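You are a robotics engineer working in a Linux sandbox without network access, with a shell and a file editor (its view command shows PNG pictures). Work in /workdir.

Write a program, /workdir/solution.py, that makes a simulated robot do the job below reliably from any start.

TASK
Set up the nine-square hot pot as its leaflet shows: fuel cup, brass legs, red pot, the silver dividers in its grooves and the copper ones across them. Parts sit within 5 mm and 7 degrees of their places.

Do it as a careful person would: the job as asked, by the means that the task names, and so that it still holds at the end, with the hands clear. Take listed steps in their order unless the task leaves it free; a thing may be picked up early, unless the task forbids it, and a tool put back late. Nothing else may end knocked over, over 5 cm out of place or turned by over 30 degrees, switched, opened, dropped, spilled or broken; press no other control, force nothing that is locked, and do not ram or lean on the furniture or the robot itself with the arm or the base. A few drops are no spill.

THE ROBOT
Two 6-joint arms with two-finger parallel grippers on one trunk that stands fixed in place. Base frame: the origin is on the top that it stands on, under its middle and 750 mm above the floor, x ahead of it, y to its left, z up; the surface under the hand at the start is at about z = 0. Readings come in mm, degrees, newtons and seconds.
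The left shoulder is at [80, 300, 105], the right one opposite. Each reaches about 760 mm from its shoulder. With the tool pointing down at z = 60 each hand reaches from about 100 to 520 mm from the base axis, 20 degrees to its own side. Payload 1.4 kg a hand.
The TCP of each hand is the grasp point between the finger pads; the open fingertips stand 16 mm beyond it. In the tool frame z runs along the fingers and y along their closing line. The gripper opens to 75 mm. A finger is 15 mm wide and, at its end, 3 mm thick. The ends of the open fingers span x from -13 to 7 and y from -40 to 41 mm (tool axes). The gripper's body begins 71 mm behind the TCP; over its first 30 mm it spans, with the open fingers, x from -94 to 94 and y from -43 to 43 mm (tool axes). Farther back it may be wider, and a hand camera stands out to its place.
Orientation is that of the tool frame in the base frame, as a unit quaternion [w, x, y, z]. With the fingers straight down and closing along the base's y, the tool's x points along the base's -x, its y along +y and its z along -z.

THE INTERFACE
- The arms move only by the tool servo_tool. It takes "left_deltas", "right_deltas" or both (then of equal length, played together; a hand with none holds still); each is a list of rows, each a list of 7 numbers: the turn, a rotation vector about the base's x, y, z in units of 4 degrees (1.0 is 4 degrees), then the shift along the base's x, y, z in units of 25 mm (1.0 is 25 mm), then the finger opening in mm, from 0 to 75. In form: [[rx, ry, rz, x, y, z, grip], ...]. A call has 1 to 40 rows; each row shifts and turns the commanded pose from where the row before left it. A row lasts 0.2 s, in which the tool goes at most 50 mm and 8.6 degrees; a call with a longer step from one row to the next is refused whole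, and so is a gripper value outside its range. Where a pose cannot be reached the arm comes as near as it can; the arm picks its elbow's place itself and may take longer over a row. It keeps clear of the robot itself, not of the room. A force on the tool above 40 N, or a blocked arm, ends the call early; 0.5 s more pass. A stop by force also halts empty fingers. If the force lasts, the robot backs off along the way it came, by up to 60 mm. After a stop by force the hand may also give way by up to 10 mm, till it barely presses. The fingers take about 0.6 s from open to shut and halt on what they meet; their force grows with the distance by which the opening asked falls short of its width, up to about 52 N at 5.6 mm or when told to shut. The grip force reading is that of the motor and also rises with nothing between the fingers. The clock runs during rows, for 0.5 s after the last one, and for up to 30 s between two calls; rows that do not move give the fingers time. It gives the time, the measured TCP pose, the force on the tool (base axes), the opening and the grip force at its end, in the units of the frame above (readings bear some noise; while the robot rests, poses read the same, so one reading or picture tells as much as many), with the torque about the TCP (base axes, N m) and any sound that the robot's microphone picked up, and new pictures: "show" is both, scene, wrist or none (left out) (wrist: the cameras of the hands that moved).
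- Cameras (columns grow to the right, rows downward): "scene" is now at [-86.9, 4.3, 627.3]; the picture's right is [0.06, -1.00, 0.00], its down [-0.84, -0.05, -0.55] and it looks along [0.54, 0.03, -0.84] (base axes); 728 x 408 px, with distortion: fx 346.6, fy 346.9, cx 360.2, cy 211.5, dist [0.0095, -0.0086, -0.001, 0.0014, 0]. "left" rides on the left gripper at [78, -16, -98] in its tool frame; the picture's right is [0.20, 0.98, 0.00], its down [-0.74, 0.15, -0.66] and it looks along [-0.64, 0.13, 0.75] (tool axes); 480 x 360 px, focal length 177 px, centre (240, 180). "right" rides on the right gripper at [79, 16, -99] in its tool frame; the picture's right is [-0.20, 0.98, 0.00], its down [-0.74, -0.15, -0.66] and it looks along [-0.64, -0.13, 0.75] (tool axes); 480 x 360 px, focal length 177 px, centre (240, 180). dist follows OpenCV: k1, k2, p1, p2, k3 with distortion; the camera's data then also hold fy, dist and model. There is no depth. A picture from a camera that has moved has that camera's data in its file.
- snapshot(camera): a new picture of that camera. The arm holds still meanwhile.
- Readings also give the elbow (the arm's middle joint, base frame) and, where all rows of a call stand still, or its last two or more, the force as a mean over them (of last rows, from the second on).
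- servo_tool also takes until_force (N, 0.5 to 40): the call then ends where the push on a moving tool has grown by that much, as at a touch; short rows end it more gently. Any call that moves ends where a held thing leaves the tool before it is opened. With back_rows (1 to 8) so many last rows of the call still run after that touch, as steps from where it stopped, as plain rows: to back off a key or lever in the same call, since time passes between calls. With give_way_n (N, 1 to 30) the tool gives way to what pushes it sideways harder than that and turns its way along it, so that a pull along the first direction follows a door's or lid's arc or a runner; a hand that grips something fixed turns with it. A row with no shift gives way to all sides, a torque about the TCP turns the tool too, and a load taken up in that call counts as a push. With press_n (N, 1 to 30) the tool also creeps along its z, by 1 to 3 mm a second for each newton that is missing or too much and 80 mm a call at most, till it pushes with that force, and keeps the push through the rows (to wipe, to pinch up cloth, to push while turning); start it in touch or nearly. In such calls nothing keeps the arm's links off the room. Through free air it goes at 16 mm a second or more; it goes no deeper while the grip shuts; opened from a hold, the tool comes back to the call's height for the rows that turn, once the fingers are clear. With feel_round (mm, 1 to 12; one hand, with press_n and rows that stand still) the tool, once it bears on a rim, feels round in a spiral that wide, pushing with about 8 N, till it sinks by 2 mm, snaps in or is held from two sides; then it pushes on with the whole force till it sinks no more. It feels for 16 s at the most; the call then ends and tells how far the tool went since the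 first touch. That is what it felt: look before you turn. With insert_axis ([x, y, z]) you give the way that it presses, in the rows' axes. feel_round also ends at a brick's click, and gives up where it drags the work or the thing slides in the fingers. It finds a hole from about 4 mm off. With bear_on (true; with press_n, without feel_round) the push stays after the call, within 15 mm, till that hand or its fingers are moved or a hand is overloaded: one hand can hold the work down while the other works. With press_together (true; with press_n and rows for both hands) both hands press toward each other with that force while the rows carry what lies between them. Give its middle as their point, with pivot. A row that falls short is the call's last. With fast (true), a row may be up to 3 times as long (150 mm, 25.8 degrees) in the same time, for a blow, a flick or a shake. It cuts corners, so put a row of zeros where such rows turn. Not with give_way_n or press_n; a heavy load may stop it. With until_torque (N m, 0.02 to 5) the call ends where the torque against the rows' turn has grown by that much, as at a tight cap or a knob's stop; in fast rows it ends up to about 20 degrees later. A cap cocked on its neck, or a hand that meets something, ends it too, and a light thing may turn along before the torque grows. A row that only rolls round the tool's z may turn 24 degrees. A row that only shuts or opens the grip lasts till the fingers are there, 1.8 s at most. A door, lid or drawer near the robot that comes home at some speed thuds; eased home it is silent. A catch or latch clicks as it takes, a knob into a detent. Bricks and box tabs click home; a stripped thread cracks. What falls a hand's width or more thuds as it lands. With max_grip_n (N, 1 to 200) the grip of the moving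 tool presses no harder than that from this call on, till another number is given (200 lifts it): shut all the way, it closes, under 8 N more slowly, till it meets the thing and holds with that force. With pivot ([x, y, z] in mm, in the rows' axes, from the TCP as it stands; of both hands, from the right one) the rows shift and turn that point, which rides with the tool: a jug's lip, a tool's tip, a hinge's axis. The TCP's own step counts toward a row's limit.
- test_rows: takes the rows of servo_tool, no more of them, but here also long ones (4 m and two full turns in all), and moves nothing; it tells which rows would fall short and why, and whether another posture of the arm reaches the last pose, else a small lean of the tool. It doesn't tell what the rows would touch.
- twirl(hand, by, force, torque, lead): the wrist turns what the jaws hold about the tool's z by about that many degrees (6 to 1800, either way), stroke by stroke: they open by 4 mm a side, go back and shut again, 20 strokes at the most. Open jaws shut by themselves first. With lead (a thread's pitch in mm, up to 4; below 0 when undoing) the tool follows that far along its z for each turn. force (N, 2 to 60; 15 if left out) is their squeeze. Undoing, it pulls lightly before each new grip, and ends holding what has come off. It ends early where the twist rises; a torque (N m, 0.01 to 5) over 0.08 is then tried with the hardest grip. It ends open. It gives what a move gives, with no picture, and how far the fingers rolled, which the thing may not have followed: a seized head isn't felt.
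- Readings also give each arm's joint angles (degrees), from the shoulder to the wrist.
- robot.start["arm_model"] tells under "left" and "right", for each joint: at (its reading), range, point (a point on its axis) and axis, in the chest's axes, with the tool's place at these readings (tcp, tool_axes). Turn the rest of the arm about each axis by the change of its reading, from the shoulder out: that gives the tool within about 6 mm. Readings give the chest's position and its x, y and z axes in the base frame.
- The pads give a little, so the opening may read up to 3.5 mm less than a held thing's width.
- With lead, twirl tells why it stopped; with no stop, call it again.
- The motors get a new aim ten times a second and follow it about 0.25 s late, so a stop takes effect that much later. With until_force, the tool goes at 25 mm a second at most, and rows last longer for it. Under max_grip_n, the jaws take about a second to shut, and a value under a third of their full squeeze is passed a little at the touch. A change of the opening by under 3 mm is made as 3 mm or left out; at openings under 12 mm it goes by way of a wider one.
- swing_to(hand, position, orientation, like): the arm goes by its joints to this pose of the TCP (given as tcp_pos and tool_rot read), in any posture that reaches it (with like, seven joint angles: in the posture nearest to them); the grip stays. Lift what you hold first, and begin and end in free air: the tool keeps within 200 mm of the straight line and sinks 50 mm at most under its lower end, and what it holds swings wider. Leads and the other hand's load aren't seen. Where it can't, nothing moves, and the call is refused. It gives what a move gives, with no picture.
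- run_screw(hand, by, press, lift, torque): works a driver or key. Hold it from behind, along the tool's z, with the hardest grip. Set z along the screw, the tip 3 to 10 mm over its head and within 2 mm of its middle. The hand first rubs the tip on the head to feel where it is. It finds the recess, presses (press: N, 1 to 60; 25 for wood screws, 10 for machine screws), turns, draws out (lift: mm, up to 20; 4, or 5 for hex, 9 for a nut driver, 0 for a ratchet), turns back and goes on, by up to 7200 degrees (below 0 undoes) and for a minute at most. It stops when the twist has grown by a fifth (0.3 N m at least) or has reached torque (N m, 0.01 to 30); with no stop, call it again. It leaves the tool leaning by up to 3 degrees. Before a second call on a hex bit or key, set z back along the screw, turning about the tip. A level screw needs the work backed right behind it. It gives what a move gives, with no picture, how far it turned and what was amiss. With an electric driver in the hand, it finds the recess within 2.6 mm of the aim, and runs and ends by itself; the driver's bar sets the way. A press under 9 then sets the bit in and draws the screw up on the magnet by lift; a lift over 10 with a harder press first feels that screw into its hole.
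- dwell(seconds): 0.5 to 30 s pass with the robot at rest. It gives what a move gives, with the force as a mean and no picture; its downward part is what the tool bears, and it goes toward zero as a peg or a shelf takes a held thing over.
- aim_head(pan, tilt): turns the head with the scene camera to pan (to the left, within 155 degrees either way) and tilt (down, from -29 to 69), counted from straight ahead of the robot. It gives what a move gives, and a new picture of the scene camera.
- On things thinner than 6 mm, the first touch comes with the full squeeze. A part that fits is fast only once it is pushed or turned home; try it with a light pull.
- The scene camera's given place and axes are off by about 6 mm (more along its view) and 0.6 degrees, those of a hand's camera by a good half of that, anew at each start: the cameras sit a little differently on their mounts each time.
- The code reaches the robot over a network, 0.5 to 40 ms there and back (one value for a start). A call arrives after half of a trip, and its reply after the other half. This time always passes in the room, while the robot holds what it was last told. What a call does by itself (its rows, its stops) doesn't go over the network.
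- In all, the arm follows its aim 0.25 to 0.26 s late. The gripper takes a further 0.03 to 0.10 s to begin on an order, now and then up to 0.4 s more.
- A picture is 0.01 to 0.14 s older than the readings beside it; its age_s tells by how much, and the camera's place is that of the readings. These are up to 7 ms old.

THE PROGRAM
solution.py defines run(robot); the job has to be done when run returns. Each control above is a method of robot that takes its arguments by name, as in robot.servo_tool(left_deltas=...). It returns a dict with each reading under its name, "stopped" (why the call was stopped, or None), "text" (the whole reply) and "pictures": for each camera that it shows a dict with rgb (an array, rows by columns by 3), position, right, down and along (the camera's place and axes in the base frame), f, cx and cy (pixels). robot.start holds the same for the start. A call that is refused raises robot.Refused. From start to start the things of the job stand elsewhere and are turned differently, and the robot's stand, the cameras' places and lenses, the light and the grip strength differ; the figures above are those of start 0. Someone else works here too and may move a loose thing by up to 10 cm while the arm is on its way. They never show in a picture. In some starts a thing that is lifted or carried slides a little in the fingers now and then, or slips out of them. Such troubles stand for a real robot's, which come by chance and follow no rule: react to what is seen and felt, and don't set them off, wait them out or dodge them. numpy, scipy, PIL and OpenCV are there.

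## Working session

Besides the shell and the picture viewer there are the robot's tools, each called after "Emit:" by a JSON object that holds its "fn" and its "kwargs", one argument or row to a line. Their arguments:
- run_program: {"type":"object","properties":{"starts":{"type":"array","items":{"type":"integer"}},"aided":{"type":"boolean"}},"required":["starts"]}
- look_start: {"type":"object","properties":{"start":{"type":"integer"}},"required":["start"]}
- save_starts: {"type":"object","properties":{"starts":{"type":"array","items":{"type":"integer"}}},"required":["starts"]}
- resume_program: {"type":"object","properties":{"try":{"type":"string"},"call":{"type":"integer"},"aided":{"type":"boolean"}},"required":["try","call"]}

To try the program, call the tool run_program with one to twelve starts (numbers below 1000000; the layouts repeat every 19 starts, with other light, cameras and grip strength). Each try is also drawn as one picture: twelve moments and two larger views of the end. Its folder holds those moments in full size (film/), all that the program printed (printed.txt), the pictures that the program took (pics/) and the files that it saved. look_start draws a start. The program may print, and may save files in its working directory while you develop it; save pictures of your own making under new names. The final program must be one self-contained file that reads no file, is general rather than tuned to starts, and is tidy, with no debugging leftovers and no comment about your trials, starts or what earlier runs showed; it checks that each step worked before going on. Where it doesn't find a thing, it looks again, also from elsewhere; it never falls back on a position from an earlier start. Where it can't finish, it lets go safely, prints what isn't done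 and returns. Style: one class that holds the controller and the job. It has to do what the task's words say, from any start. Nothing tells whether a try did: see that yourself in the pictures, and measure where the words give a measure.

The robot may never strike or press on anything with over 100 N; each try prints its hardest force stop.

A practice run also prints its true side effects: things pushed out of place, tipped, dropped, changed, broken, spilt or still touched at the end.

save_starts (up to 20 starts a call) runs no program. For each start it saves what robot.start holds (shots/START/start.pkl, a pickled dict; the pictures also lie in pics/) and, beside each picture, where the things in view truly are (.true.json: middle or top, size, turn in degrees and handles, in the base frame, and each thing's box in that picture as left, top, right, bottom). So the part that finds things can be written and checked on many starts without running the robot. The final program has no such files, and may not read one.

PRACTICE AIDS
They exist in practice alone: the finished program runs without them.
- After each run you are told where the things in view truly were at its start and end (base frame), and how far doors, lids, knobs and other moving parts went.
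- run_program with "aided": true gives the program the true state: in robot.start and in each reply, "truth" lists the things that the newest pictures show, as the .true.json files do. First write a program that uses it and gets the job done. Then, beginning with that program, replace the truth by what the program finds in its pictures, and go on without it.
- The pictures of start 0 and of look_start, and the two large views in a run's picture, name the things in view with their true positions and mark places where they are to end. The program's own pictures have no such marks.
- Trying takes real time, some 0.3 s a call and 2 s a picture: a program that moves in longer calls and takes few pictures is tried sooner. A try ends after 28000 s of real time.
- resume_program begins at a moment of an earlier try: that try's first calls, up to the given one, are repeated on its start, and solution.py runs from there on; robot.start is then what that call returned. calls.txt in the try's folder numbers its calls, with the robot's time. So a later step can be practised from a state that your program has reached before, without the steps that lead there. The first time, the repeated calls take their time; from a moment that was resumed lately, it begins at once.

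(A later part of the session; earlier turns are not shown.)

```bash
cd /workdir; wc -l src/*.py; cat dev/mk.py; ls bak; sed -n 1,420p src/p1.py
```

```text
   662 src/p1.py
   358 src/p2.py
   996 src/p3.py
  2016 total
import sys
t=''.join(open(f'/workdir/src/p{i}.py').read() for i in (1,2,3))
if 'dev' in sys.argv:
    t+="\nTRACED='survey inspect find take place line_up lower recover review hunt lose release set_down shove'.split()\n"+open('/workdir/dev/devlog.py').read()
    for a in sys.argv[2:]: t+='\n'+open(a).read()
open('/workdir/solution.py','w').write(t)
compile(t,'solution.py','exec');print(len(t.splitlines()),'lines')
src_v1
src_v10
src_v2
src_v3
src_v4
src_v5
src_v6
src_v7
src_v8
src_v9
"""Sets up the nine-square hot pot: fuel cup, brass legs, red pot, silver and copper dividers.

The arms' readings are too rough for the fits of this job, so every thing, camera and arm is a
frame in one Kalman filter, which is fed by fitting edge models of the things to the pictures.
Each part is planned, picked, measured in the hand, lined up over its seat, lowered by feel and
checked. Lengths are in mm and angles in degrees; a twist is a shift and a rotation vector (rad).
"""
import functools
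import itertools
import math
from types import SimpleNamespace as Record

import cv2
import numpy as np
from scipy.ndimage import gaussian_filter1d
from scipy.spatial import ConvexHull
from scipy.spatial.distance import cdist
from scipy.spatial.transform import Rotation


# ---------------------------------------------------------------------------------- rigid motion

def pose(x=0.0, y=0.0, z=0.0, yaw=0.0, pitch=0.0, roll=0.0):
    a, b, c = math.radians(yaw), math.radians(pitch), math.radians(roll)
    ca, sa, cb, sb, cc, sc = (f(v) for v in (a, b, c) for f in (math.cos, math.sin))
    return np.array([[ca * cb, ca * sb * sc - sa * cc, ca * sb * cc + sa * sc, x],
                     [sa * cb, sa * sb * sc + ca * cc, sa * sb * cc - ca * sc, y],
                     [-sb, cb * sc, cb * cc, z], [0, 0, 0, 1]])


def from_axes(position, axes):
    T = pose(*position)
    u, _, v = np.linalg.svd(np.transpose(axes))
    T[:3, :3] = u @ v
    return T


def from_twist(twist):
    T = np.eye(4)
    T[:3, :3] = cv2.Rodrigues(np.array(twist[3:], float))[0]
    T[:3, 3] = twist[:3]
    return T


def invert(T):
    result = np.eye(4)
    result[:3, :3] = T[:3, :3].T
    result[:3, 3] = -T[:3, 3] @ T[:3, :3]
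    return result


def difference(A, B):
    """The shift and the turn, in the parent's axes, that take pose A to pose B."""
    turn = cv2.Rodrigues(B[:3, :3] @ A[:3, :3].T)[0].ravel()
    return np.concatenate([B[:3, 3] - A[:3, 3], turn])


def displaced(T, twist):
    """The pose shifted, and turned about its own origin, in the parent's axes."""
    result = from_twist(twist)
    result[:3, :3] = result[:3, :3] @ T[:3, :3]
    result[:3, 3] += T[:3, 3]
    return result


def size(twist):
    """The length of a twist in mm and its angle in degrees."""
    return np.linalg.norm(twist[:3]), math.degrees(np.linalg.norm(twist[3:]))


def adjoint(T):
    result = np.zeros((6, 6))
    result[:3, :3] = result[3:, 3:] = T[:3, :3]
    result[:3, 3:] = np.cross(T[:3, 3], T[:3, :3].T).T
    return result


def apply(T, points):
    return points @ T[:3, :3].T + T[:3, 3]


def apply_each(poses, points):
    return points @ poses[:, :3, :3].transpose(0, 2, 1) + poses[:, None, :3, 3]


def jostled(poses, centre, shifts, turns):
    """Many poses, each shifted, and turned about a point that rides with it."""
    result = poses.copy()
    result[:, :3, :3] = Rotation.from_rotvec(turns).as_matrix() @ poses[:, :3, :3]
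    result[:, :3, 3] += shifts + (poses - result)[:, :3, :3] @ centre
    return result


def raised(T, height):
    return pose(z=height) @ T


def backed(T, distance):
    """A tool's pose, drawn back along its fingers."""
    return T @ pose(z=-distance)


def spread(x, y, z, roll, pitch, yaw):
    """Standard deviations of a frame's twist, from mm and degrees."""
    return np.array([x, y, z, *np.radians([roll, pitch, yaw])])


# ------------------------------------------------------------------------------------- the robot

SIDE = {'left': 1, 'right': -1}
OTHER = {'left': 'right', 'right': 'left'}
LOW = np.array([-148, -88, 26, -88, 2, -118.0])
HIGH = np.array([173, 118, 175, 88, 178, 118.0])
PARKED = np.array([-40, 0, 92, 78, 90, 0.0])
UPPER_ARM, FOREARM, FOREARM_BEND = 264.0, math.hypot(245, 60), math.degrees(math.atan2(60, 245))
DOWN = pose(pitch=180)
WRIST_TO_TOOL = DOWN @ pose(44, 0, 166.3)
FINGER_BALLS, GRIPPER_BALLS = 28, 42
MAST = np.array([[0, 0, 15, 60]] + [[-0.15 * z, 0, z, 32] for z in range(60, 600, 35)])


def links(hand, q):
    """Shoulder, elbow and wrist points, and the tool's pose, at the joint angles q."""
    s = SIDE[hand]
    shoulder = pose(60, 300 * s, 105, yaw=-s * q[0]) @ pose(20, pitch=q[1])
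    elbow = shoulder @ pose(z=UPPER_ARM, pitch=q[2] - 90)
    wrist = elbow @ pose(245, 0, 60, pitch=q[3] - 90)
    tool = wrist @ pose(z=-74, roll=s * (q[4] - 90)) @ pose(yaw=s * q[5]) @ WRIST_TO_TOOL
    return shoulder[:3, 3], elbow[:3, 3], wrist[:3, 3], tool


def forward(hand, q):
    return links(hand, q)[3]


def joints(hand, T):
    """The joint angles for a tool pose; out of reach, the arm is stretched towards it."""
    s = SIDE[hand]
    W = pose(-60, -300 * s, -105) @ T @ invert(WRIST_TO_TOOL)
    azimuth = math.degrees(math.atan2(W[1, 3], W[0, 3]))
    W = pose(yaw=-azimuth) @ W
    pitch = math.atan2(W[0, 2], W[2, 2])
    lean = -math.asin(max(-1.0, min(1.0, W[1, 2])))
    roll = math.atan2(W[1, 0], W[1, 1])
    u, v = W[0, 3] - 20 + 74 * math.sin(pitch), W[2, 3] + 74 * math.cos(pitch)
    cosine = (u * u + v * v - UPPER_ARM ** 2 - FOREARM ** 2) / (2 * UPPER_ARM * FOREARM)
    bend = math.acos(max(-1.0, min(1.0, cosine)))
    sag = math.atan2(FOREARM * math.sin(bend), UPPER_ARM + FOREARM * math.cos(bend))
    q1, q2 = math.degrees(math.atan2(u, v) - sag), math.degrees(bend) + FOREARM_BEND
    return np.array([-s * azimuth, q1, q2, math.degrees(pitch) + 180 - q1 - q2,
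                     90 + s * math.degrees(lean), s * math.degrees(roll)])


def room(q):
    """Degrees left to the nearest joint limit."""
    return min((q - LOW).min(), (HIGH - q).min())


def cramped(path):
    """Whether a path of joint angles passes so near the shoulder that the arm whips round or folds up."""
    azimuth, pitch = np.transpose(path)[:2]
    return np.abs(np.diff(azimuth)).max() > 14 or pitch.min() < min(-55, pitch[0] - 3, pitch[-1] - 3)


def camera_mount(hand):
    s = SIDE[hand]
    return from_axes([79, -16.4 * s, -99.55],
                     [[.2028 * s, .9792, 0], [-.7382, .1528 * s, -.657], [-.6433, .1333 * s, .7538]])


def hand_balls(hand, opening):
    """Balls (x, y, z, radius) in the tool frame that cover fingers, body and camera."""
    finger = [(4, 12, 3), (-4, 12, 3), (3, 3, 4), (-11, 2, 4), (2, -9, 5), (-21, -9, 5),
              (-1, -22, 8), (-32, -21, 6), (-3, -38, 11), (-44, -35, 7), (-6, -56, 14),
              (-34, -54, 14), (-60, -51, 9), (-78, -65, 13)]
    balls = [(x, s * (opening / 2 + r), z, r) for x, z, r in finger for s in (1, -1)]
    balls += [(x, y, -92, 25) for x in (-76, -44, -12) for y in (-26, 0, 26)]
    balls += [(-84, y, -84, 18) for y in (-36, 36)]
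    balls += [(x, -14 * SIDE[hand], z, r) for x, z, r in ((22, -108, 18), (52, -112, 18), (87, -108, 27))]
    balls += [(-44, 0, -128, 40), (-44, 0, -166, 42)]
    return np.array(balls, float)


# ---------------------------------------------------------------------------------------- shapes

def circle(radius, z, sides):
    angle = np.linspace(0, 2 * np.pi, sides + 1)
    radius *= 1 + (np.pi / sides) ** 2 / 3
    return np.c_[radius * np.cos(angle), radius * np.sin(angle), np.full(sides + 1, z)]


def rectangle(x0, x1, y0, y1, z):
    return np.array([[x0, y0, z], [x1, y0, z], [x1, y1, z], [x0, y1, z], [x0, y0, z]], float)


def lattice(xs, ys):
    return np.array([(x, y, 0) for x in xs for y in ys], float)


def sectors(loops):
    """The convex pieces of a ring whose cross-section runs through the given loops."""
    return [np.concatenate([loop[i:i + 2] for loop in loops]) for i in range(len(loops[0]) - 1)]


def pieces(lines, length=9.0):
    """Polylines cut into short straight pieces, as an array of end-point pairs."""
    result = []
    for line in lines:
        for a, b in zip(np.array(line, float), np.array(line[1:], float)):
            stops = np.linspace(a, b, max(1, round(np.linalg.norm(b - a) / length)) + 1)
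            result += zip(stops, stops[1:])
    return np.array(result).reshape(-1, 2, 3)


def thinned(items, count):
    return items[::math.ceil(len(items) / count)]


def wrapping(points, count=90):
    """Spots strewn evenly over the convex hull of some points, and its normals there."""
    hull = ConvexHull(points)
    a, b, c = points[hull.simplices.T]
    areas = np.cumsum(np.linalg.norm(np.cross(b - a, c - a), axis=1))
    face = np.searchsorted(areas, (np.arange(count) + 0.5) / count * areas[-1])
    u, v = (np.arange(count)[:, None] * step % 1 for step in (0.7549, 0.5698))
    u, v = np.where(u + v > 1, [1 - u, 1 - v], [u, v])
    return a[face] + u * (b - a)[face] + v * (c - a)[face], hull.equations[face, :3]


def shape(lines, solids, **skin):
    """A model: edge pieces and coloured points to be seen, and convex solids that hide and obstruct."""
    hulls = [ConvexHull(points).equations for points in solids]
    hulls = [hull[np.unique(hull.round(2), axis=0, return_index=True)[1]] for hull in hulls]
    faces = max(map(len, hulls))
    corners = np.concatenate(solids)
    centre = (corners.min(0) + corners.max(0)) / 2
    return Record(edges=pieces(lines), skin=skin, solids=solids, centre=centre,
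                  planes=np.array([np.resize(hull, (faces, 4)) for hull in hulls]),
                  radius=np.linalg.norm(corners - centre, axis=1).max())


def flat_shape(outline, polygons, thickness, colour):
    def faces(points):
        return [np.array([(x, s * thickness / 2, z) for x, z in points]) for s in (1, -1)]

    front, back = faces(outline + outline[:1])
    inside = [spot for spot in itertools.product(range(-84, 85, 12), range(4, 92, 11))
              if cv2.pointPolygonTest(np.array(outline, 'f4'), spot, True) > 2.5]
    return shape([front, back, *zip(front[1:], back[1:])], [np.concatenate(faces(p)) for p in polygons],
                 **({colour: np.concatenate(faces(inside))} if colour else {}))


def plate_shape():
    disc = [circle(103, z, 64) for z in (12, 0)]
    ring = [(34.4, 12), (34.4, 21), (31.4, 21), (28.9, 18), (28.9, 12)]
    lines = disc + [circle(r, z, 24) for r, z in ring]
    solids = [np.r_[circle(103, 0, 16), circle(103, 12, 16)] * [.99, .99, 1]]
    solids += sectors([circle(r, z, 12) for r, z in ring])
    socket = [(51, 96.2, 9, 12), (51, 96.2, 9, 27), (54.2, 93.2, 5.8, 27), (56.1, 91.1, 3.8, 24),
              (56.1, 91.1, 3.8, 12)]
    for yaw in (45, 135, 225, 315):
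        loops = [apply(pose(yaw=yaw), rectangle(a, b, -w, w, z)) for a, b, w, z in socket]
        lines += loops[:4] + list(zip(loops[0][1:], loops[1][1:]))
        solids += sectors(loops)
    return shape(lines, solids, dark=np.r_[circle(45, 12, 12), circle(98, 12, 20)])


def cup_shape():
    wall = [(28, 0), (28, 38), (25.8, 38), (25.8, 34.8)]
    solids = sectors([circle(r, z, 12) for r, z in wall[:3] + [(25.8, 0)]])
    solids.append(np.r_[circle(25.8, 0, 12), circle(25.8, 34.8, 12)])
    return shape([circle(r, z, 24) for r, z in wall], solids, blue=np.r_[circle(9, 35, 6), circle(20, 35, 12)])


def pot_shape():
    wall = [(100.6, 5), (100.6, 64), (96.4, 64), (94.5, 6)]
    lines = [circle(r, z, 64) for r, z in wall]
    solids = sectors([circle(r, z, 32) for r, z in wall[:3] + [(96.4, 5)]])
    solids.append(np.r_[circle(96, 0, 16), circle(96, 6, 16)])
    for end in (1, -1):
        handle = np.array([[97, 26.3, 58], [131.2, 20.5, 58], [131.2, -20.5, 58], [97, -26.3, 58]])
        handle = np.r_[handle, handle - [0, 0, 9]] * [end, 1, 1]
        lines += [handle[:4], handle[4:]]
        solids.append(handle)
        for side, (out, lip, inner) in itertools.product((1, -1), ((26.6, 28.7, 30.9), (39, 36.9, 34.7))):
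            front = np.array([[79.5, out, 6], [79.5, out, 48], [79.5, lip, 48], [79.5, inner, 44.8],
                              [79.5, inner, 6]])
            back = np.c_[np.sqrt(96.4 ** 2 - front[:, 1] ** 2), front[:, 1:]]
            front, back = front * [end, side, 1], back * [end, side, 1]
            lines += [front[:2], front[3:], back[:2]] + [[front[i], back[i]] for i in (0, 1, 3)]
            solids.append(np.r_[front, back])
    return shape(lines, solids, red=np.r_[circle(101, 20, 24), circle(101, 42, 24)],
                 dark=lattice((-125, -110, 110, 125), (-15, 0, 15)) + [0, 0, 58])


def leg_shape():
    o = [(-17, 0), (17, 0), (17, 19), (39, 64), (39, 92), (35, 92), (28.3, 82), (28.3, 76), (-31.5, 76),
         (-17, 18)]
    polygons = [o[:3] + o[9:], o[2:4] + [(39, 76)] + o[8:], [(39, 75), *o[4:7], (28.3, 75)]]
    return flat_shape(o, polygons, 7, 'brass')


def divider_shape(slots_up):
    o = [(-88, 0), (88, 0), (88, 47.5), (85.5, 52)]
    for x in (GRID, -GRID):
        o += [(x + 5, 52), (x + 2.1, 46.5), (x + 2.1, 26), (x - 2.1, 26), (x - 2.1, 46.5), (x - 5, 52)]
    o += [(-85.5, 52), (-88, 47.5)]
    polygons = [o[:2] + [(88, 26), (-88, 26)]]
    polygons += [teeth + [(teeth[0][0], 25), (teeth[-1][0], 25)] for teeth in (o[2:6], o[8:12], o[14:])]
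    outline, *polygons = [[(x, z if slots_up else 52 - z) for x, z in p] for p in [o] + polygons]
    return flat_shape(outline, polygons, 3, None if slots_up else 'red')


def rack_shape():
    lines = [rectangle(-95, 95, -114.5, 114.5, z) for z in (0, 8)]
    solids = [np.concatenate(lines)]
    slots = [(-94, 2.1), (-59, 2.1), (-24, 2.1), (11, 2.1), (51.5, 4), (94.5, 4)]
    sides = [-112] + [y + s * w for y, w in slots for s in (-1, 1)] + [112]
    for a, b in zip(sides[::2], sides[1::2]):
        top = rectangle(-93, 93, a + 1.9 * (a > -112), b - 1.9 * (b < 112), 22)
        waist = rectangle(-93, 93, a, b, 19)
        lines += [top] + [edge for edge in (waist[:2], waist[2:4]) if abs(edge[0, 1]) < 112]
        solids.append(np.r_[top, waist, rectangle(-93, 93, a, b, 8)])
    tops = lattice(range(-88, 89, 22), (-107, -85, -68, -50, -33, -15, 2, 20, 40, 62, 84, 107))
    return shape(lines, solids, blue=tops + [0, 0, 22])


def gripper_shape(hand, opening):
    """The fingers' edges as the hand's own camera sees them, and what hides its view."""
    tip_in, tip_out, knee = (7.16, -.6, 12.09), (7.05, 2.85, 13.23), (7.52, 7.31, -13.48)
    bulge, root, heel = (6.79, 23.81, -50.96), (7.22, 3.63, -57.01), (-4.96, -.47, 11.57)
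    ends = {-SIDE[hand]: [(7.14, 25.84, -62.86), (8.47, 4.43, -63.52)], SIDE[hand]: [(6.39, 23.87, -71.49)]}
    wedge = [tip_in, tip_out, knee, bulge, heel, (-5, 3, 12), (7, 0, -72), (7, 27, -72), (-88, 0, -72),
             (-88, 27, -72)]
    lines, solids = [], [np.r_[rectangle(-88, 9, -50, 50, -105), rectangle(-88, 9, -50, 50, -63)]]
    for s, end in ends.items():
        inner = [root, tip_in] + [heel, (-49.7, 2.17, -37.4)] * (opening > 30)
        outer, inner, solid = [(np.array(points) + [0, opening / 2, 0]) * [1, s, 1]
                               for points in ([tip_out, knee, bulge] + end, inner, wedge)]
        lines += [outer, inner]
        solids.append(solid)
    return shape(lines, solids)


# ---------------------------------------------------------------------------------- the hot pot

def from_above(x, y, z, yaw, tilt):
    """A tool pose on a part, fingers down; with a tilt above zero the camera dips."""
    return pose(x, y, z, yaw=yaw, pitch=-tilt) @ pose(-4) @ DOWN


def grasp(T, width, opening, slide, cost=0.0, tilt=None, press=0):
    """A way to hold a part: the tool's pose on it, and how the part may slide (in tool axes).

    Only a grasp with a tilt can seat the part. With press, the fingers go on to what it lies on.
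    """
    return Record(pose=T, width=width, opening=opening, slide=spread(*slide), cost=cost, press=press,
                  seating=np.inf if tilt is None else ((tilt - 18) / 12) ** 2)


def face_grasps(thickness, opening, seating, others):
    """Grasps on the faces of a flat part, at spots (x, z, cost) that can seat it and at others."""
    def at(x, z, cost, yaw, tilt, seats):
        return grasp(from_above(x, 0, z, yaw, tilt), thickness, opening, (2, .15, 2, .3, 2.5, .3), cost,
                     tilt if seats and tilt >= -15 else None)

    return ([at(*spot, yaw, tilt, True) for spot in seating for yaw in (0, 180) for tilt in range(-40, 61, 5)]
            + [at(*spot, yaw, tilt, False) for spot in others for yaw in (0, 180) for tilt in range(0, 360, 15)])


def edge_grasps(thickness, width, yaw, spots):
    """Grasps across the width of a flat part that lies on its side."""
    depths = [(20 - thickness / 2, 5, 4), (12 - thickness / 2, 0, 3)]
    return [grasp(pose(x, 0, z, roll=side) @ from_above(0, 0, height, yaw + flip, tilt), width, width + 18,
                  (3, .6, 2, 2, 4, 1.5), cost + extra + (tilt / 15) ** 2, press=press)
            for x, z, cost in spots for side in (90, -90) for flip in (0, 180)
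            for height, press, extra in depths for tilt in (-25, -12, 0, 12, 25, 38)]


def part(model, grasps, heavy=False, **facts):
    """A kind of part, with those of the grasps in which it stays clear of the gripper's body."""
    body = hand_balls('left', 0)[FINGER_BALLS:]
    points = model.edges[:, 0]
    return Record(shape=model, wrapping=wrapping(points), heavy=heavy, **facts, grasps=[
        g for g in grasps if (cdist(points, apply(g.pose, body[:, :3])) - body[:, 3]).min() > 4])


GRID = 32.9
DIVIDER_GRASPS = (
    face_grasps(3, 16, [(x, 36, abs(x) / 25) for x in (0, 10, -10, 24, -24, 40, -40, 54, -54, 78, -78)],
                [(x, z, 3) for x, z in ((74, 26), (-74, 26), (40, 16), (-40, 16))])
    + edge_grasps(3, 52, 0, [(0, 26, 0), (56, 26, 2), (-56, 26, 2)]))
DIVIDER = dict(base='pot', squeeze=200, sunk=14, hover=65, turns=(0, 180), play=spread(1, .4, .3, .7, .3, .3))
KINDS = {
    'cup': part(
        cup_shape(),
        [grasp(from_above(0, 0, z, yaw, tilt), 56, 75, (2, .5, 3, 1, 3, .5), cost, tilt if z == 30 else None)
         for z, cost, tilts in ((30, 0, range(5, 60, 10)), (19, 2, range(60, 331, 30)), (10, 2, (150, 180, 210)))
         for yaw in range(0, 360, 20) for tilt in tilts],
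        base='plate', seats=[pose(z=12)], turns=range(0, 360, 10), squeeze=25, sunk=0, hover=18, entry=9,
        play=spread(.6, .6, .2, .2, .2, .1)),
    'leg': part(
        leg_shape(),
        face_grasps(7, 26, [(0, 58, 0), (0, 46, 1)], [(x, z, 2) for x, z in ((0, 12), (26, 64), (-16, 64))])
        + edge_grasps(7, 34, 90, [(0, 9, 0)]),
        base='plate', seats=[pose(yaw=yaw) @ pose(73.5, 0, 12) for yaw in (45, 135, 225, 315)], turns=(0,),
        squeeze=200, sunk=14, hover=24, entry=15, play=spread(.4, .3, .2, 1.2, .7, .5)),
    'pot': part(
        pot_shape(),
        [grasp(pose(yaw=around) @ from_above(0, 98.5, 45, yaw, tilt), 4.2, 28, (4, .7, 3, 1.5, 3, 3), 0, tilt)
         for around in range(0, 360, 10) if abs((around + 90) % 180 - 90) <= 50
         for yaw in (0, 180) for tilt in range(0, 41, 10)],
        base='plate', seats=[pose(z=88)], turns=(0, 90, 180, 270), squeeze=200, sunk=0, hover=26, entry=16,
        heavy=True, play=spread(.7, .7, .3, .2, .2, 1)),
    'silver': part(divider_shape(True), DIVIDER_GRASPS, seats=[pose(0, y, 6) for y in (GRID, -GRID)],
                   entry=42, **DIVIDER),
    'copper': part(divider_shape(False), DIVIDER_GRASPS, seats=[pose(x, 0, 6, yaw=90) for x in (GRID, -GRID)],
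                   entry=58, **DIVIDER),
}
SHAPES = {'plate': plate_shape(), 'rack': rack_shape(), **{k: spec.shape for k, spec in KINDS.items()}}
```

```bash
cd /workdir; sed -n 420,662p src/p1.py
```

```text
SHAPES = {'plate': plate_shape(), 'rack': rack_shape(), **{k: spec.shape for k, spec in KINDS.items()}}
RACKED = {'silver 1': (0, -94), 'silver 2': (0, -59), 'copper 1': (0, -24), 'copper 2': (0, 11),
          'leg 1': (-50, 51.5), 'leg 2': (42, 51.5), 'leg 3': (-50, 94.5), 'leg 4': (42, 94.5)}

# For the things on the table: a circle of edge (radius, height), a disc of colour (colour, radius,
# height), and the turn after which the thing looks the same again.
LOOKS = {'plate': Record(rim=(103, 12), disc=('dark', 95, 12), period=90),
         'pot': Record(rim=(98.5, 64), disc=None, period=180),
         'cup': Record(rim=(26, 37), disc=('blue', 22, 35), period=1),
         'rack': Record(rim=None, disc=('gaudy', 105, 35), period=360)}

# The mean and the spread of the tints of the metals, and of what they may lie on.
TINTS = {'leg': ((.27, .72, -.4), (.08, .22, .5)), 'copper': ((.45, .33, -.6), (.13, .18, .5)),
         'silver': ((0, .04, -.3), (.07, .1, .4)), 'rack': ((-.19, -.22, -.2), (.08, .07, .5)),
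         'plate': ((.01, .03, -.9), (.05, .06, .3)), 'table': ((.15, .28, .15), (.05, .06, .35)),
         'enamel': ((.05, .17, 0), (.04, .05, .4)), 'paint': ((.75, .33, -.1), (.2, .08, .3))}


def changed(record, **fields):
    return Record(**{**vars(record), **fields})


def kind_of(name):
    return name.split()[0]


def gaps_between(hand, grasps, others):
    """The gaps between a hand in each of some grasps and the other hand in each of some others."""
    def balls(side, g):
        local = hand_balls(side, g.opening)
        return np.c_[apply(g.pose, local[:, :3]), local[:, 3]]

    theirs = np.concatenate([balls(OTHER[hand], g) for g in others])
    gaps = [(cdist(own[:, :3], theirs[:, :3]) - own[:, 3:]).min(0) - theirs[:, 3]
            for own in (balls(hand, g) for g in grasps)]
    return np.reshape(gaps, (len(grasps), len(others), -1)).min(2)


def tightness(gap, least, ample):
    """The cost of having less than ample room."""
    lack = np.clip((ample - gap) / (ample - least), 0, 1)
    return np.where(gap > least, 5 * lack ** 2 + 8 * lack ** 10, np.inf)


def cheapest(options, extra):
    """The option with the least cost, once its extra cost is added; None if all are endless."""
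    best = None
    for option in sorted(options, key=lambda option: option.cost):
        if option.cost >= (best.cost if best else np.inf):
            break
        option.cost += extra(option)
        if option.cost < (best.cost if best else np.inf):
            best = option
    return best


# -------------------------------------------------------------------------------------- pictures

def project(view, points):
    """Pixels of points that are given in the camera's frame."""
    depth = np.maximum(points[..., 2], 1)
    x, y = points[..., 0] / depth, points[..., 1] / depth
    k1, k2, p1, p2 = view.distortion
    r = np.minimum(x * x + y * y, 3)
    k = 1 + k1 * r + k2 * r * r
    bent = np.stack([x * k + 2 * p1 * x * y + p2 * (r + 2 * x * x),
                     y * k + 2 * p2 * x * y + p1 * (r + 2 * y * y)], -1)
    return bent * view.focal + view.centre


def hidden(points, eye, model, margin):
    """Which points the model's solids, grown by the margin, hide from the eye (all in its frame)."""
    rays = eye - points
    along = np.clip(((model.centre - points) * rays).sum(1) / (rays * rays).sum(1), 0, 1)
    result = np.linalg.norm(points + along[:, None] * rays - model.centre, axis=1) < model.radius + 3
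    normals, offsets = model.planes[..., :3], model.planes[..., 3] - margin
    a = np.tensordot(points[result], normals, (1, 2)) + offsets
    b = normals @ eye + offsets
    cut = a / np.where(np.abs(a - b) < 1e-9, 1e-9, a - b)
    enter = np.where(a > 0, np.where(b > 0, 2, cut), 0).max(2)
    leave = np.where((b > 0) & (a <= 0), cut, 1).min(2)
    result[result] = (enter < leave).any(1)
    return result


def scan(view, T, edges, reach, power=1):
    """Samples the picture across edge pieces of a thing at pose T in the camera's frame.

    Gives the offsets sampled (px), each piece's contrast at them, its weight, and how far it
    moves across itself for a twist of the thing. A power above 1 undoes the picture's gamma,
    which would move blurred edges towards their dark side.
    """
    ends = project(view, apply(T, edges))
    along = ends[:, 1] - ends[:, 0]
    length = np.linalg.norm(along, axis=1) + 1e-9
    normal = along[:, ::-1] * [-1, 1] / length[:, None]
    offsets = np.arange(-reach - 1, reach + 1.01, 0.5)
    grid = (ends.mean(1)[:, None, None] + along[:, None, None] * np.linspace(-.4, .4, 7)[:, None, None]
            + normal[:, None, None] * offsets[:, None])
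    samples = cv2.remap(view.image, grid.astype('f4').reshape(len(edges), -1, 2), None, cv2.INTER_CUBIC,
                        borderMode=cv2.BORDER_REPLICATE).reshape(len(edges), 7, -1, 3).mean(1)
    level = samples.mean(1, keepdims=True)
    samples = (samples / level) ** power * level / power
    contrast = np.linalg.norm(samples[:, 2:] - samples[:, :-2], axis=2)
    middle = edges.mean(1)
    seen = apply(T, middle)
    moved = project(view, seen[:, None] + 0.01 * T[:3, :3].T) - project(view, seen)[:, None]
    slope = (moved * normal[:, None]).sum(2) / 0.01
    return offsets[1:-1], contrast, np.minimum(length / 8, 1), np.c_[slope, np.cross(middle, slope)]


def nearest_edges(offsets, contrast, floor, width):
    """For each piece, the offset of the likeliest peak of contrast and how far to trust it."""
    a, b, c = contrast[:, :-2], contrast[:, 1:-1], contrast[:, 2:]
    peak = (b > a) & (b >= c) & (b > floor)
    place = np.where(peak, offsets[1:-1] + 0.25 * (a - c) / np.minimum(a - 2 * b + c, -1e-6), 0)
    trust = peak * b / (b + 2 * floor) * np.exp(-0.5 * (place / width) ** 2)
    best = np.arange(len(trust)), trust.argmax(1)
    return place[best], trust[best]


def edge_maps(view, thin=False):
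    """For eight directions, how clearly an edge of that direction runs near (or through) each pixel."""
    image = cv2.GaussianBlur(view.image, (0, 0), 0.8)
    gx, gy = (cv2.Sobel(image, cv2.CV_32F, *order) / 8 for order in ((1, 0), (0, 1)))
    strength = np.sqrt((gx * gx + gy * gy).sum(2))
    across = np.arctan2(2 * (gx * gy).sum(2), (gx * gx - gy * gy).sum(2)) / 2
    maps = np.array([strength / (strength + view.floor) * np.sin(across - k * np.pi / 8) ** 8
                     for k in range(8)], 'f4')
    if thin:
        y, x = np.indices(strength.shape, 'f4')
        for s in (1, -1):
            maps *= strength >= cv2.remap(strength, x + s * np.cos(across), y + s * np.sin(across), cv2.INTER_LINEAR)
        return maps * (strength > 0.3 * view.floor)
    maps = blurred(maps, 1.2)
    return maps - maps.mean(0)


def blurred(maps, width):
    return np.array([cv2.GaussianBlur(single, (0, 0), width) for single in maps])


def tints(rgb):
    """For each pixel, the logarithms of red over green, of green over blue, and of its brightness."""
    r, g, b = cv2.GaussianBlur(rgb.astype('f4') + 6, (0, 0), 0.8).transpose(2, 0, 1)
    return np.log([r / g, g / b, np.maximum(r, b) / np.median(r)])


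def colour_maps(rgb):
    """How much each pixel looks blue, brass, red (or copper), any of these, and dark."""
    redder, greener, brighter = tints(rgb)
    maps = {'blue': (-redder - greener - 0.05) / 0.3, 'red': (redder - 0.35) / 0.2,
            'brass': (greener - np.abs(redder - 0.2) - 0.4) / 0.25}
    maps.update(gaudy=np.max(list(maps.values()), 0), dark=(0.85 - np.exp(brighter)) / 0.3)
    return {colour: np.clip(values, 0, 1) for colour, values in maps.items()}


def metal_map(rgb, kind):
    """How much each pixel's colour speaks for or against the metal of a part, from -1 to 1."""
    values = np.moveaxis(tints(rgb), 0, -1)
    chance = {name: np.exp(-0.5 * np.square((values - mean) / sigma).sum(2)) / np.prod(sigma) + 0.3
              for name, (mean, sigma) in TINTS.items()}
    return np.clip(0.4 * np.log(chance.pop(kind) / np.max(list(chance.values()), 0)), -1, 1)


def sample(image, pixels, *index):
    """The image's values at the pixels, and zero outside of it."""
    x, y = np.rint(pixels[..., 0]).astype(int), np.rint(pixels[..., 1]).astype(int)
    inside = (x >= 0) & (y >= 0) & (x < image.shape[-1]) & (y < image.shape[-2])
    return image[(*index, y * inside, x * inside)] * inside


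def directions(ends):
    """Which of the eight directions each edge piece has, given the pixels of its ends."""
    along = ends[..., 1, :] - ends[..., 0, :]
    return np.rint(np.arctan2(along[..., 1], along[..., 0]) * 8 / np.pi).astype(int) % 8


def edge_strength(maps, ends):
    return sample(maps, ends.mean(-2), directions(ends))


def edge_score(view, maps, camera, edges, places):
    """How well edge pieces match the picture when shifted to each of the places."""
    return edge_strength(maps, project(view, apply(invert(camera), edges + places[:, None, None]))).mean(1)


def colour_score(view, camera, skin, places):
    """How well coloured points match the picture when shifted to each of the places."""
    back = invert(camera)
    scores = [sample(view.colours[colour], project(view, apply(back, points + places[:, None]))).mean(1)
              for colour, points in skin.items() if len(points)]
    return np.mean(scores, 0) if scores else np.zeros(len(places))


def cells(points):
    """The pixels of points on a map of the table that has 2 mm to a pixel."""
    return (points[..., :2] + [100, 700]) / 2


def skyline(heights, eye):
    """For each cell of a map of heights, the height above which a point there is seen from the eye."""
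    (x, y), result = cells(eye), np.zeros_like(heights)
    for t in np.arange(0.01, 0.6, 0.004):
        nearer = cv2.warpAffine(heights, np.array([[1 - t, 0, t * x], [0, 1 - t, t * y]]), heights.shape[::-1],
                                flags=cv2.WARP_INVERSE_MAP | cv2.INTER_NEAREST)
        result = np.maximum(result, (nearer - t * eye[2]) / (1 - t))
    return result


@functools.cache
def aspects(kind):
    """Some edge pieces of a part, directions all around it, and which piece shows from which direction."""
    model, count = SHAPES[kind], np.arange(300)
    edges, height = thinned(model.edges, 170), (count + 0.5) / 150 - 1
    around = np.c_[np.cos(2.4 * count), np.sin(2.4 * count)] * np.sqrt(1 - height ** 2)[:, None]
    sides = np.c_[around, height]
    return edges, sides, ~np.array([hidden(edges.mean(1), model.centre + 300 * side, model, -0.3) for side in sides])


def resemblance(clues, kind, poses, blur):
    """How well a part, at each of many poses, fills the telling pixels of pictures and fits their edges."""
    (edges, sides, shows), (spots, normals) = aspects(kind), KINDS[kind].wrapping
    some = slice(None, None, 3 if blur > 2 else 1)
    spots, normals = apply_each(poses, spots), normals @ poses[:, :3, :3].transpose(0, 2, 1)
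    ends = apply_each(poses, edges[some].reshape(-1, 3)).reshape(len(poses), -1, 2, 3)
    score = 0
    for clue in clues:
        spot_shows, edge_shows = (points[..., 2] > sample(clue.skyline, cells(points)) - 2
                                  for points in (spots, ends.mean(2)))
        rays = clue.camera[:3, 3] - spots
        edge_shows &= shows[:, some][((rays.mean(1)[:, None] @ poses[:, :3, :3])[:, 0] @ sides.T).argmax(1)]
        facing = np.maximum((rays * normals).sum(2), 0) / np.linalg.norm(rays, axis=2)
        filled = sample(clue.telling, project(clue.view, apply(invert(clue.camera), spots))) * facing
        seen = apply(invert(clue.camera), ends)
        pixels = project(clue.view, seen)
        length = np.linalg.norm(pixels[:, :, 0] - pixels[:, :, 1], axis=2) * seen[:, :, 0, 2] / clue.view.focal[0]
        outlined = edge_strength(clue.edges[blur], pixels) * np.clip(length / 9, 0, 1.5)
        distinct = np.minimum(0.25 + 5 * facing.mean(1), 1)
        score += 2 * (filled * spot_shows).mean(1) + 4 * (outlined * edge_shows).mean(1) * distinct
    return score / math.sqrt(len(clues))
```

```bash
cd /workdir; cat src/p2.py
```

```text
# --------------------------------------------------------------------------------------- the job

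STANDING = spread(40, 40, .15, .05, .05, 6)
ARM_PLAY = spread(.6, .6, .5, .12, .12, .15)
IMAGE_JITTER = spread(.1, .1, .1, .03, .03, .03)
NUDGED = spread(8, 8, 0, 0, 0, 4)
UNSETTLED = spread(3, 3, 3, 3, 3, 3)
UNSEATED = spread(3, 3, 4, 1, 3, 2)
JOLTED = spread(2, .3, 0, 2.5, 0, .3)
GOOD_FIT, CLEAR_FIT, SHARP_FIT = 0.6, 0.8, 0.88
CLUTTER = 65
HEAD_TILT = 58
LONGEST_ROW = 49, 8.4
STAND_OFF, FINGERTIP, SHOVE = 62, 13, 40
HAND_OVER_COST = 12
LOAD_SAG = spread(3, 3, 3, 1.5, 1.5, .5)
LITTLE_SEEN, MOVE_COST = 12, 7
MOST_TROUBLES, MOST_FUMBLES = 28, 3
NOWHERE = pose(z=-1000)


class HotPot:
    """The controller (estimation, planning, motion) and the job. Trouble raises RuntimeError."""

    def __init__(self, robot):
        self.robot = robot
        self.reading = robot.start
        self.goal = {hand: self.read_pose(hand) for hand in SIDE}
        self.command = dict(self.goal)
        self.opening = {hand: min(75.0, self.reading[f'{hand}_gripper_width']) for hand in SIDE}
        self.held = dict.fromkeys(SIDE)
        self.grasp = dict.fromkeys(SIDE)
        self.seated = {}
        self.lost = {}
        self.loose = set()
        self.plan, self.failures, self.fumbles = None, [], 0
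        self.surveyed, self.inspected, self.backdrop = False, False, None
        self.bounds = 560, 1000, -1000
        self.turn_costs = {}
        self.shares = {camera: [SHARP_FIT] for camera in ('scene', *SIDE)}
        self.random = np.random.default_rng(0)
        self.frames = {}
        self.state, self.covariance = np.zeros(0), np.zeros((0, 0))
        for hand in SIDE:
            self.attach(f'{hand} base', None, pose(60, 300 * SIDE[hand]), spread(4, 4, 3, .4, .4, .1))
            self.attach(f'{hand} joints', f'{hand} base', None, np.radians([1.2, 1.2, 1.2, 2.2, 1.5, 2.5]))
            self.attach(f'{hand} sag', f'{hand} joints', pose(), np.zeros(6))
            self.attach(hand, f'{hand} sag', pose(), ARM_PLAY)
            self.attach(f'{hand} camera', hand, camera_mount(hand), spread(3, 2.2, 3, .25, .25, .25))
        self.attach('scene camera', None, pose(), np.zeros(6))
        for name in LOOKS:
            self.attach(name, None, NOWHERE, STANDING)
        for name, (x, y) in RACKED.items():
            self.attach(name, 'rack', pose(x, y, 8), spread(1.5, .3, .1, 1, .1, .2))

    # ---- frames and their uncertainty

    def attach(self, name, parent, rest, sigma):
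        """Sets a frame anew, at the given pose in its parent and with the given uncertainty."""
        if name in self.frames:
            slot = self.frames[name].slot
        else:
            slot = slice(len(self.state), len(self.state) + 6)
            self.state, self.covariance = np.pad(self.state, (0, 6)), np.pad(self.covariance, (0, 6))
        self.frames[name] = Record(parent=parent, rest=rest, slot=slot)
        self.state[slot] = self.covariance[slot] = self.covariance[:, slot] = 0
        self.loosen(name, sigma)

    def loosen(self, name, sigma, axes=np.eye(4)):
        """Adds to a frame's uncertainty, given in the axes of a pose in that frame."""
        slot, root = self.frames[name].slot, adjoint(axes) * sigma
        self.covariance[slot, slot] += root @ root.T

    def local(self, name):
        """A frame's pose in its parent."""
        frame = self.frames[name]
        if frame.rest is not None:
            return frame.rest @ from_twist(self.state[frame.slot])
        hand = kind_of(name)
        q = self.read_joints(hand) + np.degrees(self.state[frame.slot])
        return invert(self.frames[frame.parent].rest) @ forward(hand, q)

    def where(self, name):
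        return pose() if name is None else self.where(self.frames[name].parent) @ self.local(name)

    def ancestors(self, name):
        parent = self.frames[name].parent
        return [parent, *self.ancestors(parent)] if parent else []

    def sensitivity(self, name):
        """The frame's twist in the base frame for each change of the state."""
        if name is None:
            return np.zeros((6, len(self.state)))
        frame = self.frames[name]
        result = self.sensitivity(frame.parent)
        result[:, frame.slot] = adjoint(self.where(name))
        if frame.rest is None:
            hand = kind_of(name)
            q = self.read_joints(hand) + np.degrees(self.state[frame.slot])
            back = invert(forward(hand, q))
            nudged = [difference(pose(), back @ forward(hand, q + step)) for step in np.eye(6) * 0.05]
            result[:, frame.slot] = result[:, frame.slot] @ np.transpose(nudged) / math.radians(0.05)
        return result

    def things(self):
        return [name for name in self.frames if kind_of(name) in SHAPES]

    def read_pose(self, hand):
        w, *axis = self.reading[f'{hand}_tool_rot']
        sine = np.linalg.norm(axis) + 1e-12
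        return from_twist([*self.reading[f'{hand}_tcp_pos'], *np.multiply(axis, 2 * math.atan2(sine, w) / sine)])

    def read_joints(self, hand):
        return joints(hand, self.read_pose(hand))

    def read_push(self, hand):
        """The upward force on the tool."""
        return self.reading.get(f'{hand}_mean force', self.reading[f'{hand}_ft_force'])[2]

    def read_width(self, hand):
        return self.reading[f'{hand}_gripper_width']

    def arm_errors(self, hand):
        """What is known of an arm's errors: at its base, in its joints and at its tool."""
        base = self.local(f'{hand} base') @ invert(self.frames[f'{hand} base'].rest)
        offsets = np.degrees(self.state[self.frames[f'{hand} joints'].slot])
        return base, offsets, self.local(f'{hand} sag') @ self.local(hand)

    def motors(self, hand, T):
        """The joint readings at which the tool is truly at T."""
        base, offsets, tip = self.arm_errors(hand)
        return joints(hand, invert(base) @ T @ invert(tip)) - offsets

    def tool_at(self, hand, q):
        base, offsets, tip = self.arm_errors(hand)
        return base @ forward(hand, q + offsets) @ tip

    # ---- seeing

    def make_view(self, camera, picture):
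        image = np.sqrt(picture['rgb'].astype('f4') + 6)
        smooth = cv2.blur(image, (1, 3))
        grain = np.median(np.linalg.norm(smooth[:, 1:] - smooth[:, :-1], axis=2))
        return Record(camera=camera, rgb=picture['rgb'], image=image, floor=max(0.15, 1.5 * grain),
                      colours=colour_maps(picture['rgb']),
                      focal=np.array([picture['f'], picture.get('fy', picture['f'])]),
                      centre=np.array([picture['cx'], picture['cy']]) - 0.5,
                      distortion=picture.get('dist', np.zeros(4))[:4])

    def snapshot(self, camera):
        return self.make_view(camera, self.robot.snapshot(camera=camera)['pictures'][camera])

    def aim_head(self, pan, tilt):
        self.reading, self.backdrop = self.robot.aim_head(pan=pan, tilt=tilt), None
        picture = self.reading['pictures']['scene']
        axes = [picture[key] for key in ('right', 'down', 'along')]
        self.attach('scene camera', None, from_axes(picture['position'], axes), spread(4, 4, 7, .5, .5, .5))
        return self.make_view('scene', picture)

    def features(self, name):
        """A thing's edge pieces and coloured points; the rack's include those of the parts in it."""
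        model = SHAPES[kind_of(name)]
        edges, skin = model.edges, dict(model.skin)
        for part in self.things():
            if name == 'rack' == self.frames[part].parent:
                model, T = SHAPES[kind_of(part)], self.local(part)
                edges = np.r_[edges, apply(T, model.edges)]
                for colour, points in model.skin.items():
                    skin[colour] = np.r_[skin.get(colour, points[:0]), apply(T, points)]
        return edges, skin

    def unhidden(self, view, points, hiders):
        """Which points the camera sees past the hiders and the arms, and at which pixels."""
        camera = self.where(f'{view.camera} camera')
        eye, seen = camera[:3, 3], apply(invert(camera), points)
        pixels = project(view, seen)
        clear = (seen[:, 2] > 20) & (pixels > 3).all(1) & (pixels < np.array(view.rgb.shape[1::-1]) - 4).all(1)
        hiders = [(SHAPES[kind_of(name)], self.where(name), -0.3) for name in hiders]
        for hand in SIDE:
            if hand == view.camera:
                hiders.append((gripper_shape(hand, self.read_width(hand)), self.where(hand), 0.5))
                continue
            balls = self.balls_now(hand)
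            rays = points - eye
            along = np.clip(rays @ (balls[:, :3] - eye).T / (rays * rays).sum(1)[:, None], 0, 1)
            miss = np.linalg.norm(eye + along[..., None] * rays[:, None] - balls[:, :3], axis=2)
            clear &= (miss > balls[:, 3]).all(1)
        for model, place, margin in hiders:
            back = invert(place)
            clear[clear] = ~hidden(apply(back, points[clear]), apply(back, eye), model, margin)
        return clear, pixels

    def visible(self, view, name, hiders):
        """Those of a thing's features that the camera should see."""
        T, (edges, skin) = self.where(name), self.features(name)
        points = np.tensordot([[.8, .2], [.2, .8]], edges, (1, 1)).reshape(-1, 3)
        clear, pixels = self.unhidden(view, apply(T, points), hiders)
        first, second = pixels.reshape(2, -1, 2)
        edges = edges[clear.reshape(2, -1).all(0) & (np.linalg.norm(first - second, axis=1) > 1)]
        return edges, {colour: points[self.unhidden(view, apply(T, points), hiders)[0]]
                       for colour, points in skin.items()}

    def fit(self, view, name, reach=14, edges=None):
        """Updates the filter by fitting a thing's edges to a picture; tells how well they match."""
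        camera = f'{view.camera} camera'
        self.attach('lens', camera, pose(), IMAGE_JITTER)
        start, chosen = self.state.copy(), edges
        for stage, width in enumerate((reach, min(reach, 4), 1.5, 1.8, 1.2, 0.9, 0.7, 0.7)):
            place = self.where(name)
            if edges is None and stage in (0, 2, 4):
                chosen = self.visible(view, name, self.things())[0]
            if len(chosen) < 6:
                self.state = start
                return Record(share=0.0, surprise=0.0, evidence=0.0)
            T = invert(self.where('lens')) @ place
            J = adjoint(invert(place)) @ (self.sensitivity(name) - self.sensitivity('lens'))
            prior = J @ self.covariance @ J.T
            inverse, mean = np.linalg.inv(prior), J @ (start - self.state)
            if stage < 3:
                twist = self.feel_about(view, T, chosen, mean, prior, width)
            else:
                offsets, contrast, weight, slope = scan(view, T, chosen, 4, power=3)
                miss, trust = nearest_edges(offsets, contrast, view.floor, width)
                gain = trust * weight
                gain /= 0.25 * max(1.0, gain.sum() / 25)
                information = slope.T @ (slope * gain[:, None])
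                twist = np.linalg.solve(information + inverse, slope.T @ (gain * miss) + inverse @ mean)
            update = self.covariance @ J.T @ inverse
            self.state = start + update @ (twist - mean)
        self.covariance = self.covariance - update @ (prior - np.linalg.inv(information + inverse)) @ update.T
        self.covariance = (self.covariance + self.covariance.T) / 2
        matched = (trust > 0) & (np.abs(miss) < 0.8)
        surprise = math.sqrt((twist - mean) @ inverse @ (twist - mean))
        return Record(share=np.average(matched, weights=weight), surprise=surprise,
                      evidence=weight @ (trust - 0.3) - 0.2 * surprise ** 2)

    def feel_about(self, view, T, edges, mean, prior, width):
        """Searches the likely twists, to some px either way, for the one that matches best."""
        offsets, contrast, weight, slope = scan(view, T, edges, round(2.5 * width) + 2)
        root = np.linalg.cholesky(prior)
        slope = slope @ root
        moves = slope.T @ slope / len(slope)
        if np.trace(moves) < (width / 3) ** 2:
            return np.zeros(6)
        response = contrast / (contrast + 3 * view.floor) * weight[:, None]
        blur = max(1.2, width / 3)
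        response = gaussian_filter1d(response, blur) - 0.6 * gaussian_filter1d(response, 4 * blur)
        centre, cloud = np.zeros(6), np.linalg.inv(np.eye(6) / 2 + moves / width ** 2)
        mean = np.linalg.solve(root, mean)
        for _ in range(7):
            tries = self.random.multivariate_normal(centre, cloud, 1200)
            column = np.clip(np.rint((tries @ slope.T - offsets[0]) * 2).astype(int), 0, len(offsets) - 1)
            score = response[np.arange(len(slope)), column].sum(1) * min(1, 60 / weight.sum())
            best = tries[np.argsort(0.08 * np.square(tries - mean).sum(1) - score)[:50]]
            centre, cloud = best.mean(0), 1.5 * np.cov(best.T)
        return root @ centre

    def in_sight(self, view, name):
        """Whether enough of a thing should show in a picture to measure it."""
        T = invert(self.where(f'{view.camera} camera')) @ self.where(name)
        ends = project(view, apply(T, self.visible(view, name, self.things())[0]))
        return np.minimum(np.linalg.norm(ends[:, 0] - ends[:, 1], axis=1) / 8, 1).sum() > LITTLE_SEEN

    def memory(self):
        return self.state.copy(), self.covariance.copy(), dict(self.frames)

    def recall(self, memory):
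        self.state, self.covariance, self.frames = memory[0].copy(), memory[1].copy(), dict(memory[2])

    def convincing(self, view, match, share=GOOD_FIT):
        """Whether a fit is a good one, by the measure of what that camera usually gives."""
        usual = np.median(self.shares[view.camera])
        return match.share >= share * min(1, usual / SHARP_FIT) and match.surprise < 5

    def trial(self, view, name, doubt=np.zeros(6), axes=np.eye(4), reach=14, start=None, cost=0):
        """Fits a thing with some added doubt, or from a new pose in its parent, and sets the result aside."""
        before = self.memory()
        if start is not None:
            self.attach(name, self.frames[name].parent, start, np.zeros(6))
        self.loosen(name, doubt, axes)
        match = self.fit(view, name, reach)
        match.cost, match.memory = cost - match.evidence, self.memory()
        self.recall(before)
        return match

    def adopt(self, view, *trials):
        """Keeps the best of some trial fits, and gives it; None if none convinces."""
        best = min((match for match in trials if self.convincing(view, match)),
                   key=lambda match: match.cost, default=None)
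        if best:
            self.shares[view.camera].append(best.share)
            self.recall(best.memory)
        return best

    def see(self, view, name, *doubt, reach=14):
        """Measures a thing in a picture; keeps the result only if it convinces."""
        return self.adopt(view, self.trial(view, name, *doubt, reach=reach))

    def search(self, view, name):
        """A trial fit for a thing that may stand anywhere on the table."""
        looks, camera, maps = LOOKS[name], self.where(f'{view.camera} camera'), edge_maps(view)
        places = lattice(range(110, 580, 4), range(-520, 521, 4))
        score = np.zeros(len(places))
        if looks.rim:
            rim = pieces([circle(*looks.rim, 32)], 30)
            score += 3 * np.concatenate([edge_score(view, maps, camera, rim, chunk)
                                         for chunk in np.array_split(places, 8)])
        if looks.disc:
            colour, radius, height = looks.disc
            for scale, factor in ((0.4, 0.4), (0.8, 0.6), (1.6, -0.6)):
                score += factor * colour_score(view, camera, {colour: circle(scale * radius, height, 12)}, places)
        before, guesses, old = self.memory(), [], self.where(name)
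        heading = math.degrees(math.atan2(old[1, 0], old[0, 0]))
        turn = min(looks.period, 180 if self.surveyed else 360) // 2
        for _ in range(3):
            centre = places[score.argmax()]
            score[np.linalg.norm(places - centre, axis=1) < (40 if looks.rim else 90)] = -9
            guess, yaws = pose(*centre, heading), range(-turn, turn + 1, 3)
            if not looks.rim:
                guess = self.best_pose(view, maps, name, guess, yaws[::2], range(-90, 91, 9), 0)[1]
                yaws = range(-9, 10, 2)
            guesses.append(self.best_pose(view, maps, name, guess, yaws, range(-8, 9, 2), 3))
        match = self.trial(view, name, STANDING, reach=2, start=max(guesses, key=lambda guess: guess[0])[1],
                           cost=MOVE_COST)
        self.recall(before)
        return match

    def best_pose(self, view, maps, name, T, yaws, steps, edge_weight):
        """Of the poses turned and shifted from T, the one that matches a picture best, with its score."""
        camera = self.where(f'{view.camera} camera')
        places = T[:3, 3] + lattice(steps, steps)
        family = [other for other in self.things() if self.frames[other].parent == name] + [name]
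        best = -9, T
        for count, yaw in enumerate(yaws):
            turned = pose(yaw=yaw) @ pose(*-T[:3, 3]) @ T
            if count % 4 == 0:
                self.attach(name, None, pose(*T[:3, 3]) @ turned, STANDING)
                edges, skin = self.visible(view, name, family)
            score = colour_score(view, camera, {c: apply(turned, points) for c, points in skin.items()}, places)
            if edge_weight and len(edges):
                score += edge_weight * edge_score(view, maps, camera, apply(turned, edges), places)
            if score.max() > best[0]:
                best = score.max(), pose(*places[score.argmax()]) @ turned
        return best

    # ---- planning

    def arm_balls(self, hand, q, carried):
        """Balls (x, y, z, radius) over an arm at the joint readings q, the carried ones first."""
        base, offsets, tip = self.arm_errors(hand)
        shoulder, elbow, wrist, tool = links(hand, q + offsets)
        arm = np.r_[np.linspace(shoulder, elbow, 6), np.linspace(elbow, wrist, 6)[1:]]
        centres = apply(base, np.r_[apply(tool @ tip, carried[:, :3]), arm])
        return np.c_[centres, np.r_[carried[:, 3], [45] * 5, 58, [42] * 5]]

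    def balls_now(self, hand):
        return self.arm_balls(hand, self.read_joints(hand), hand_balls(hand, self.read_width(hand)))
```

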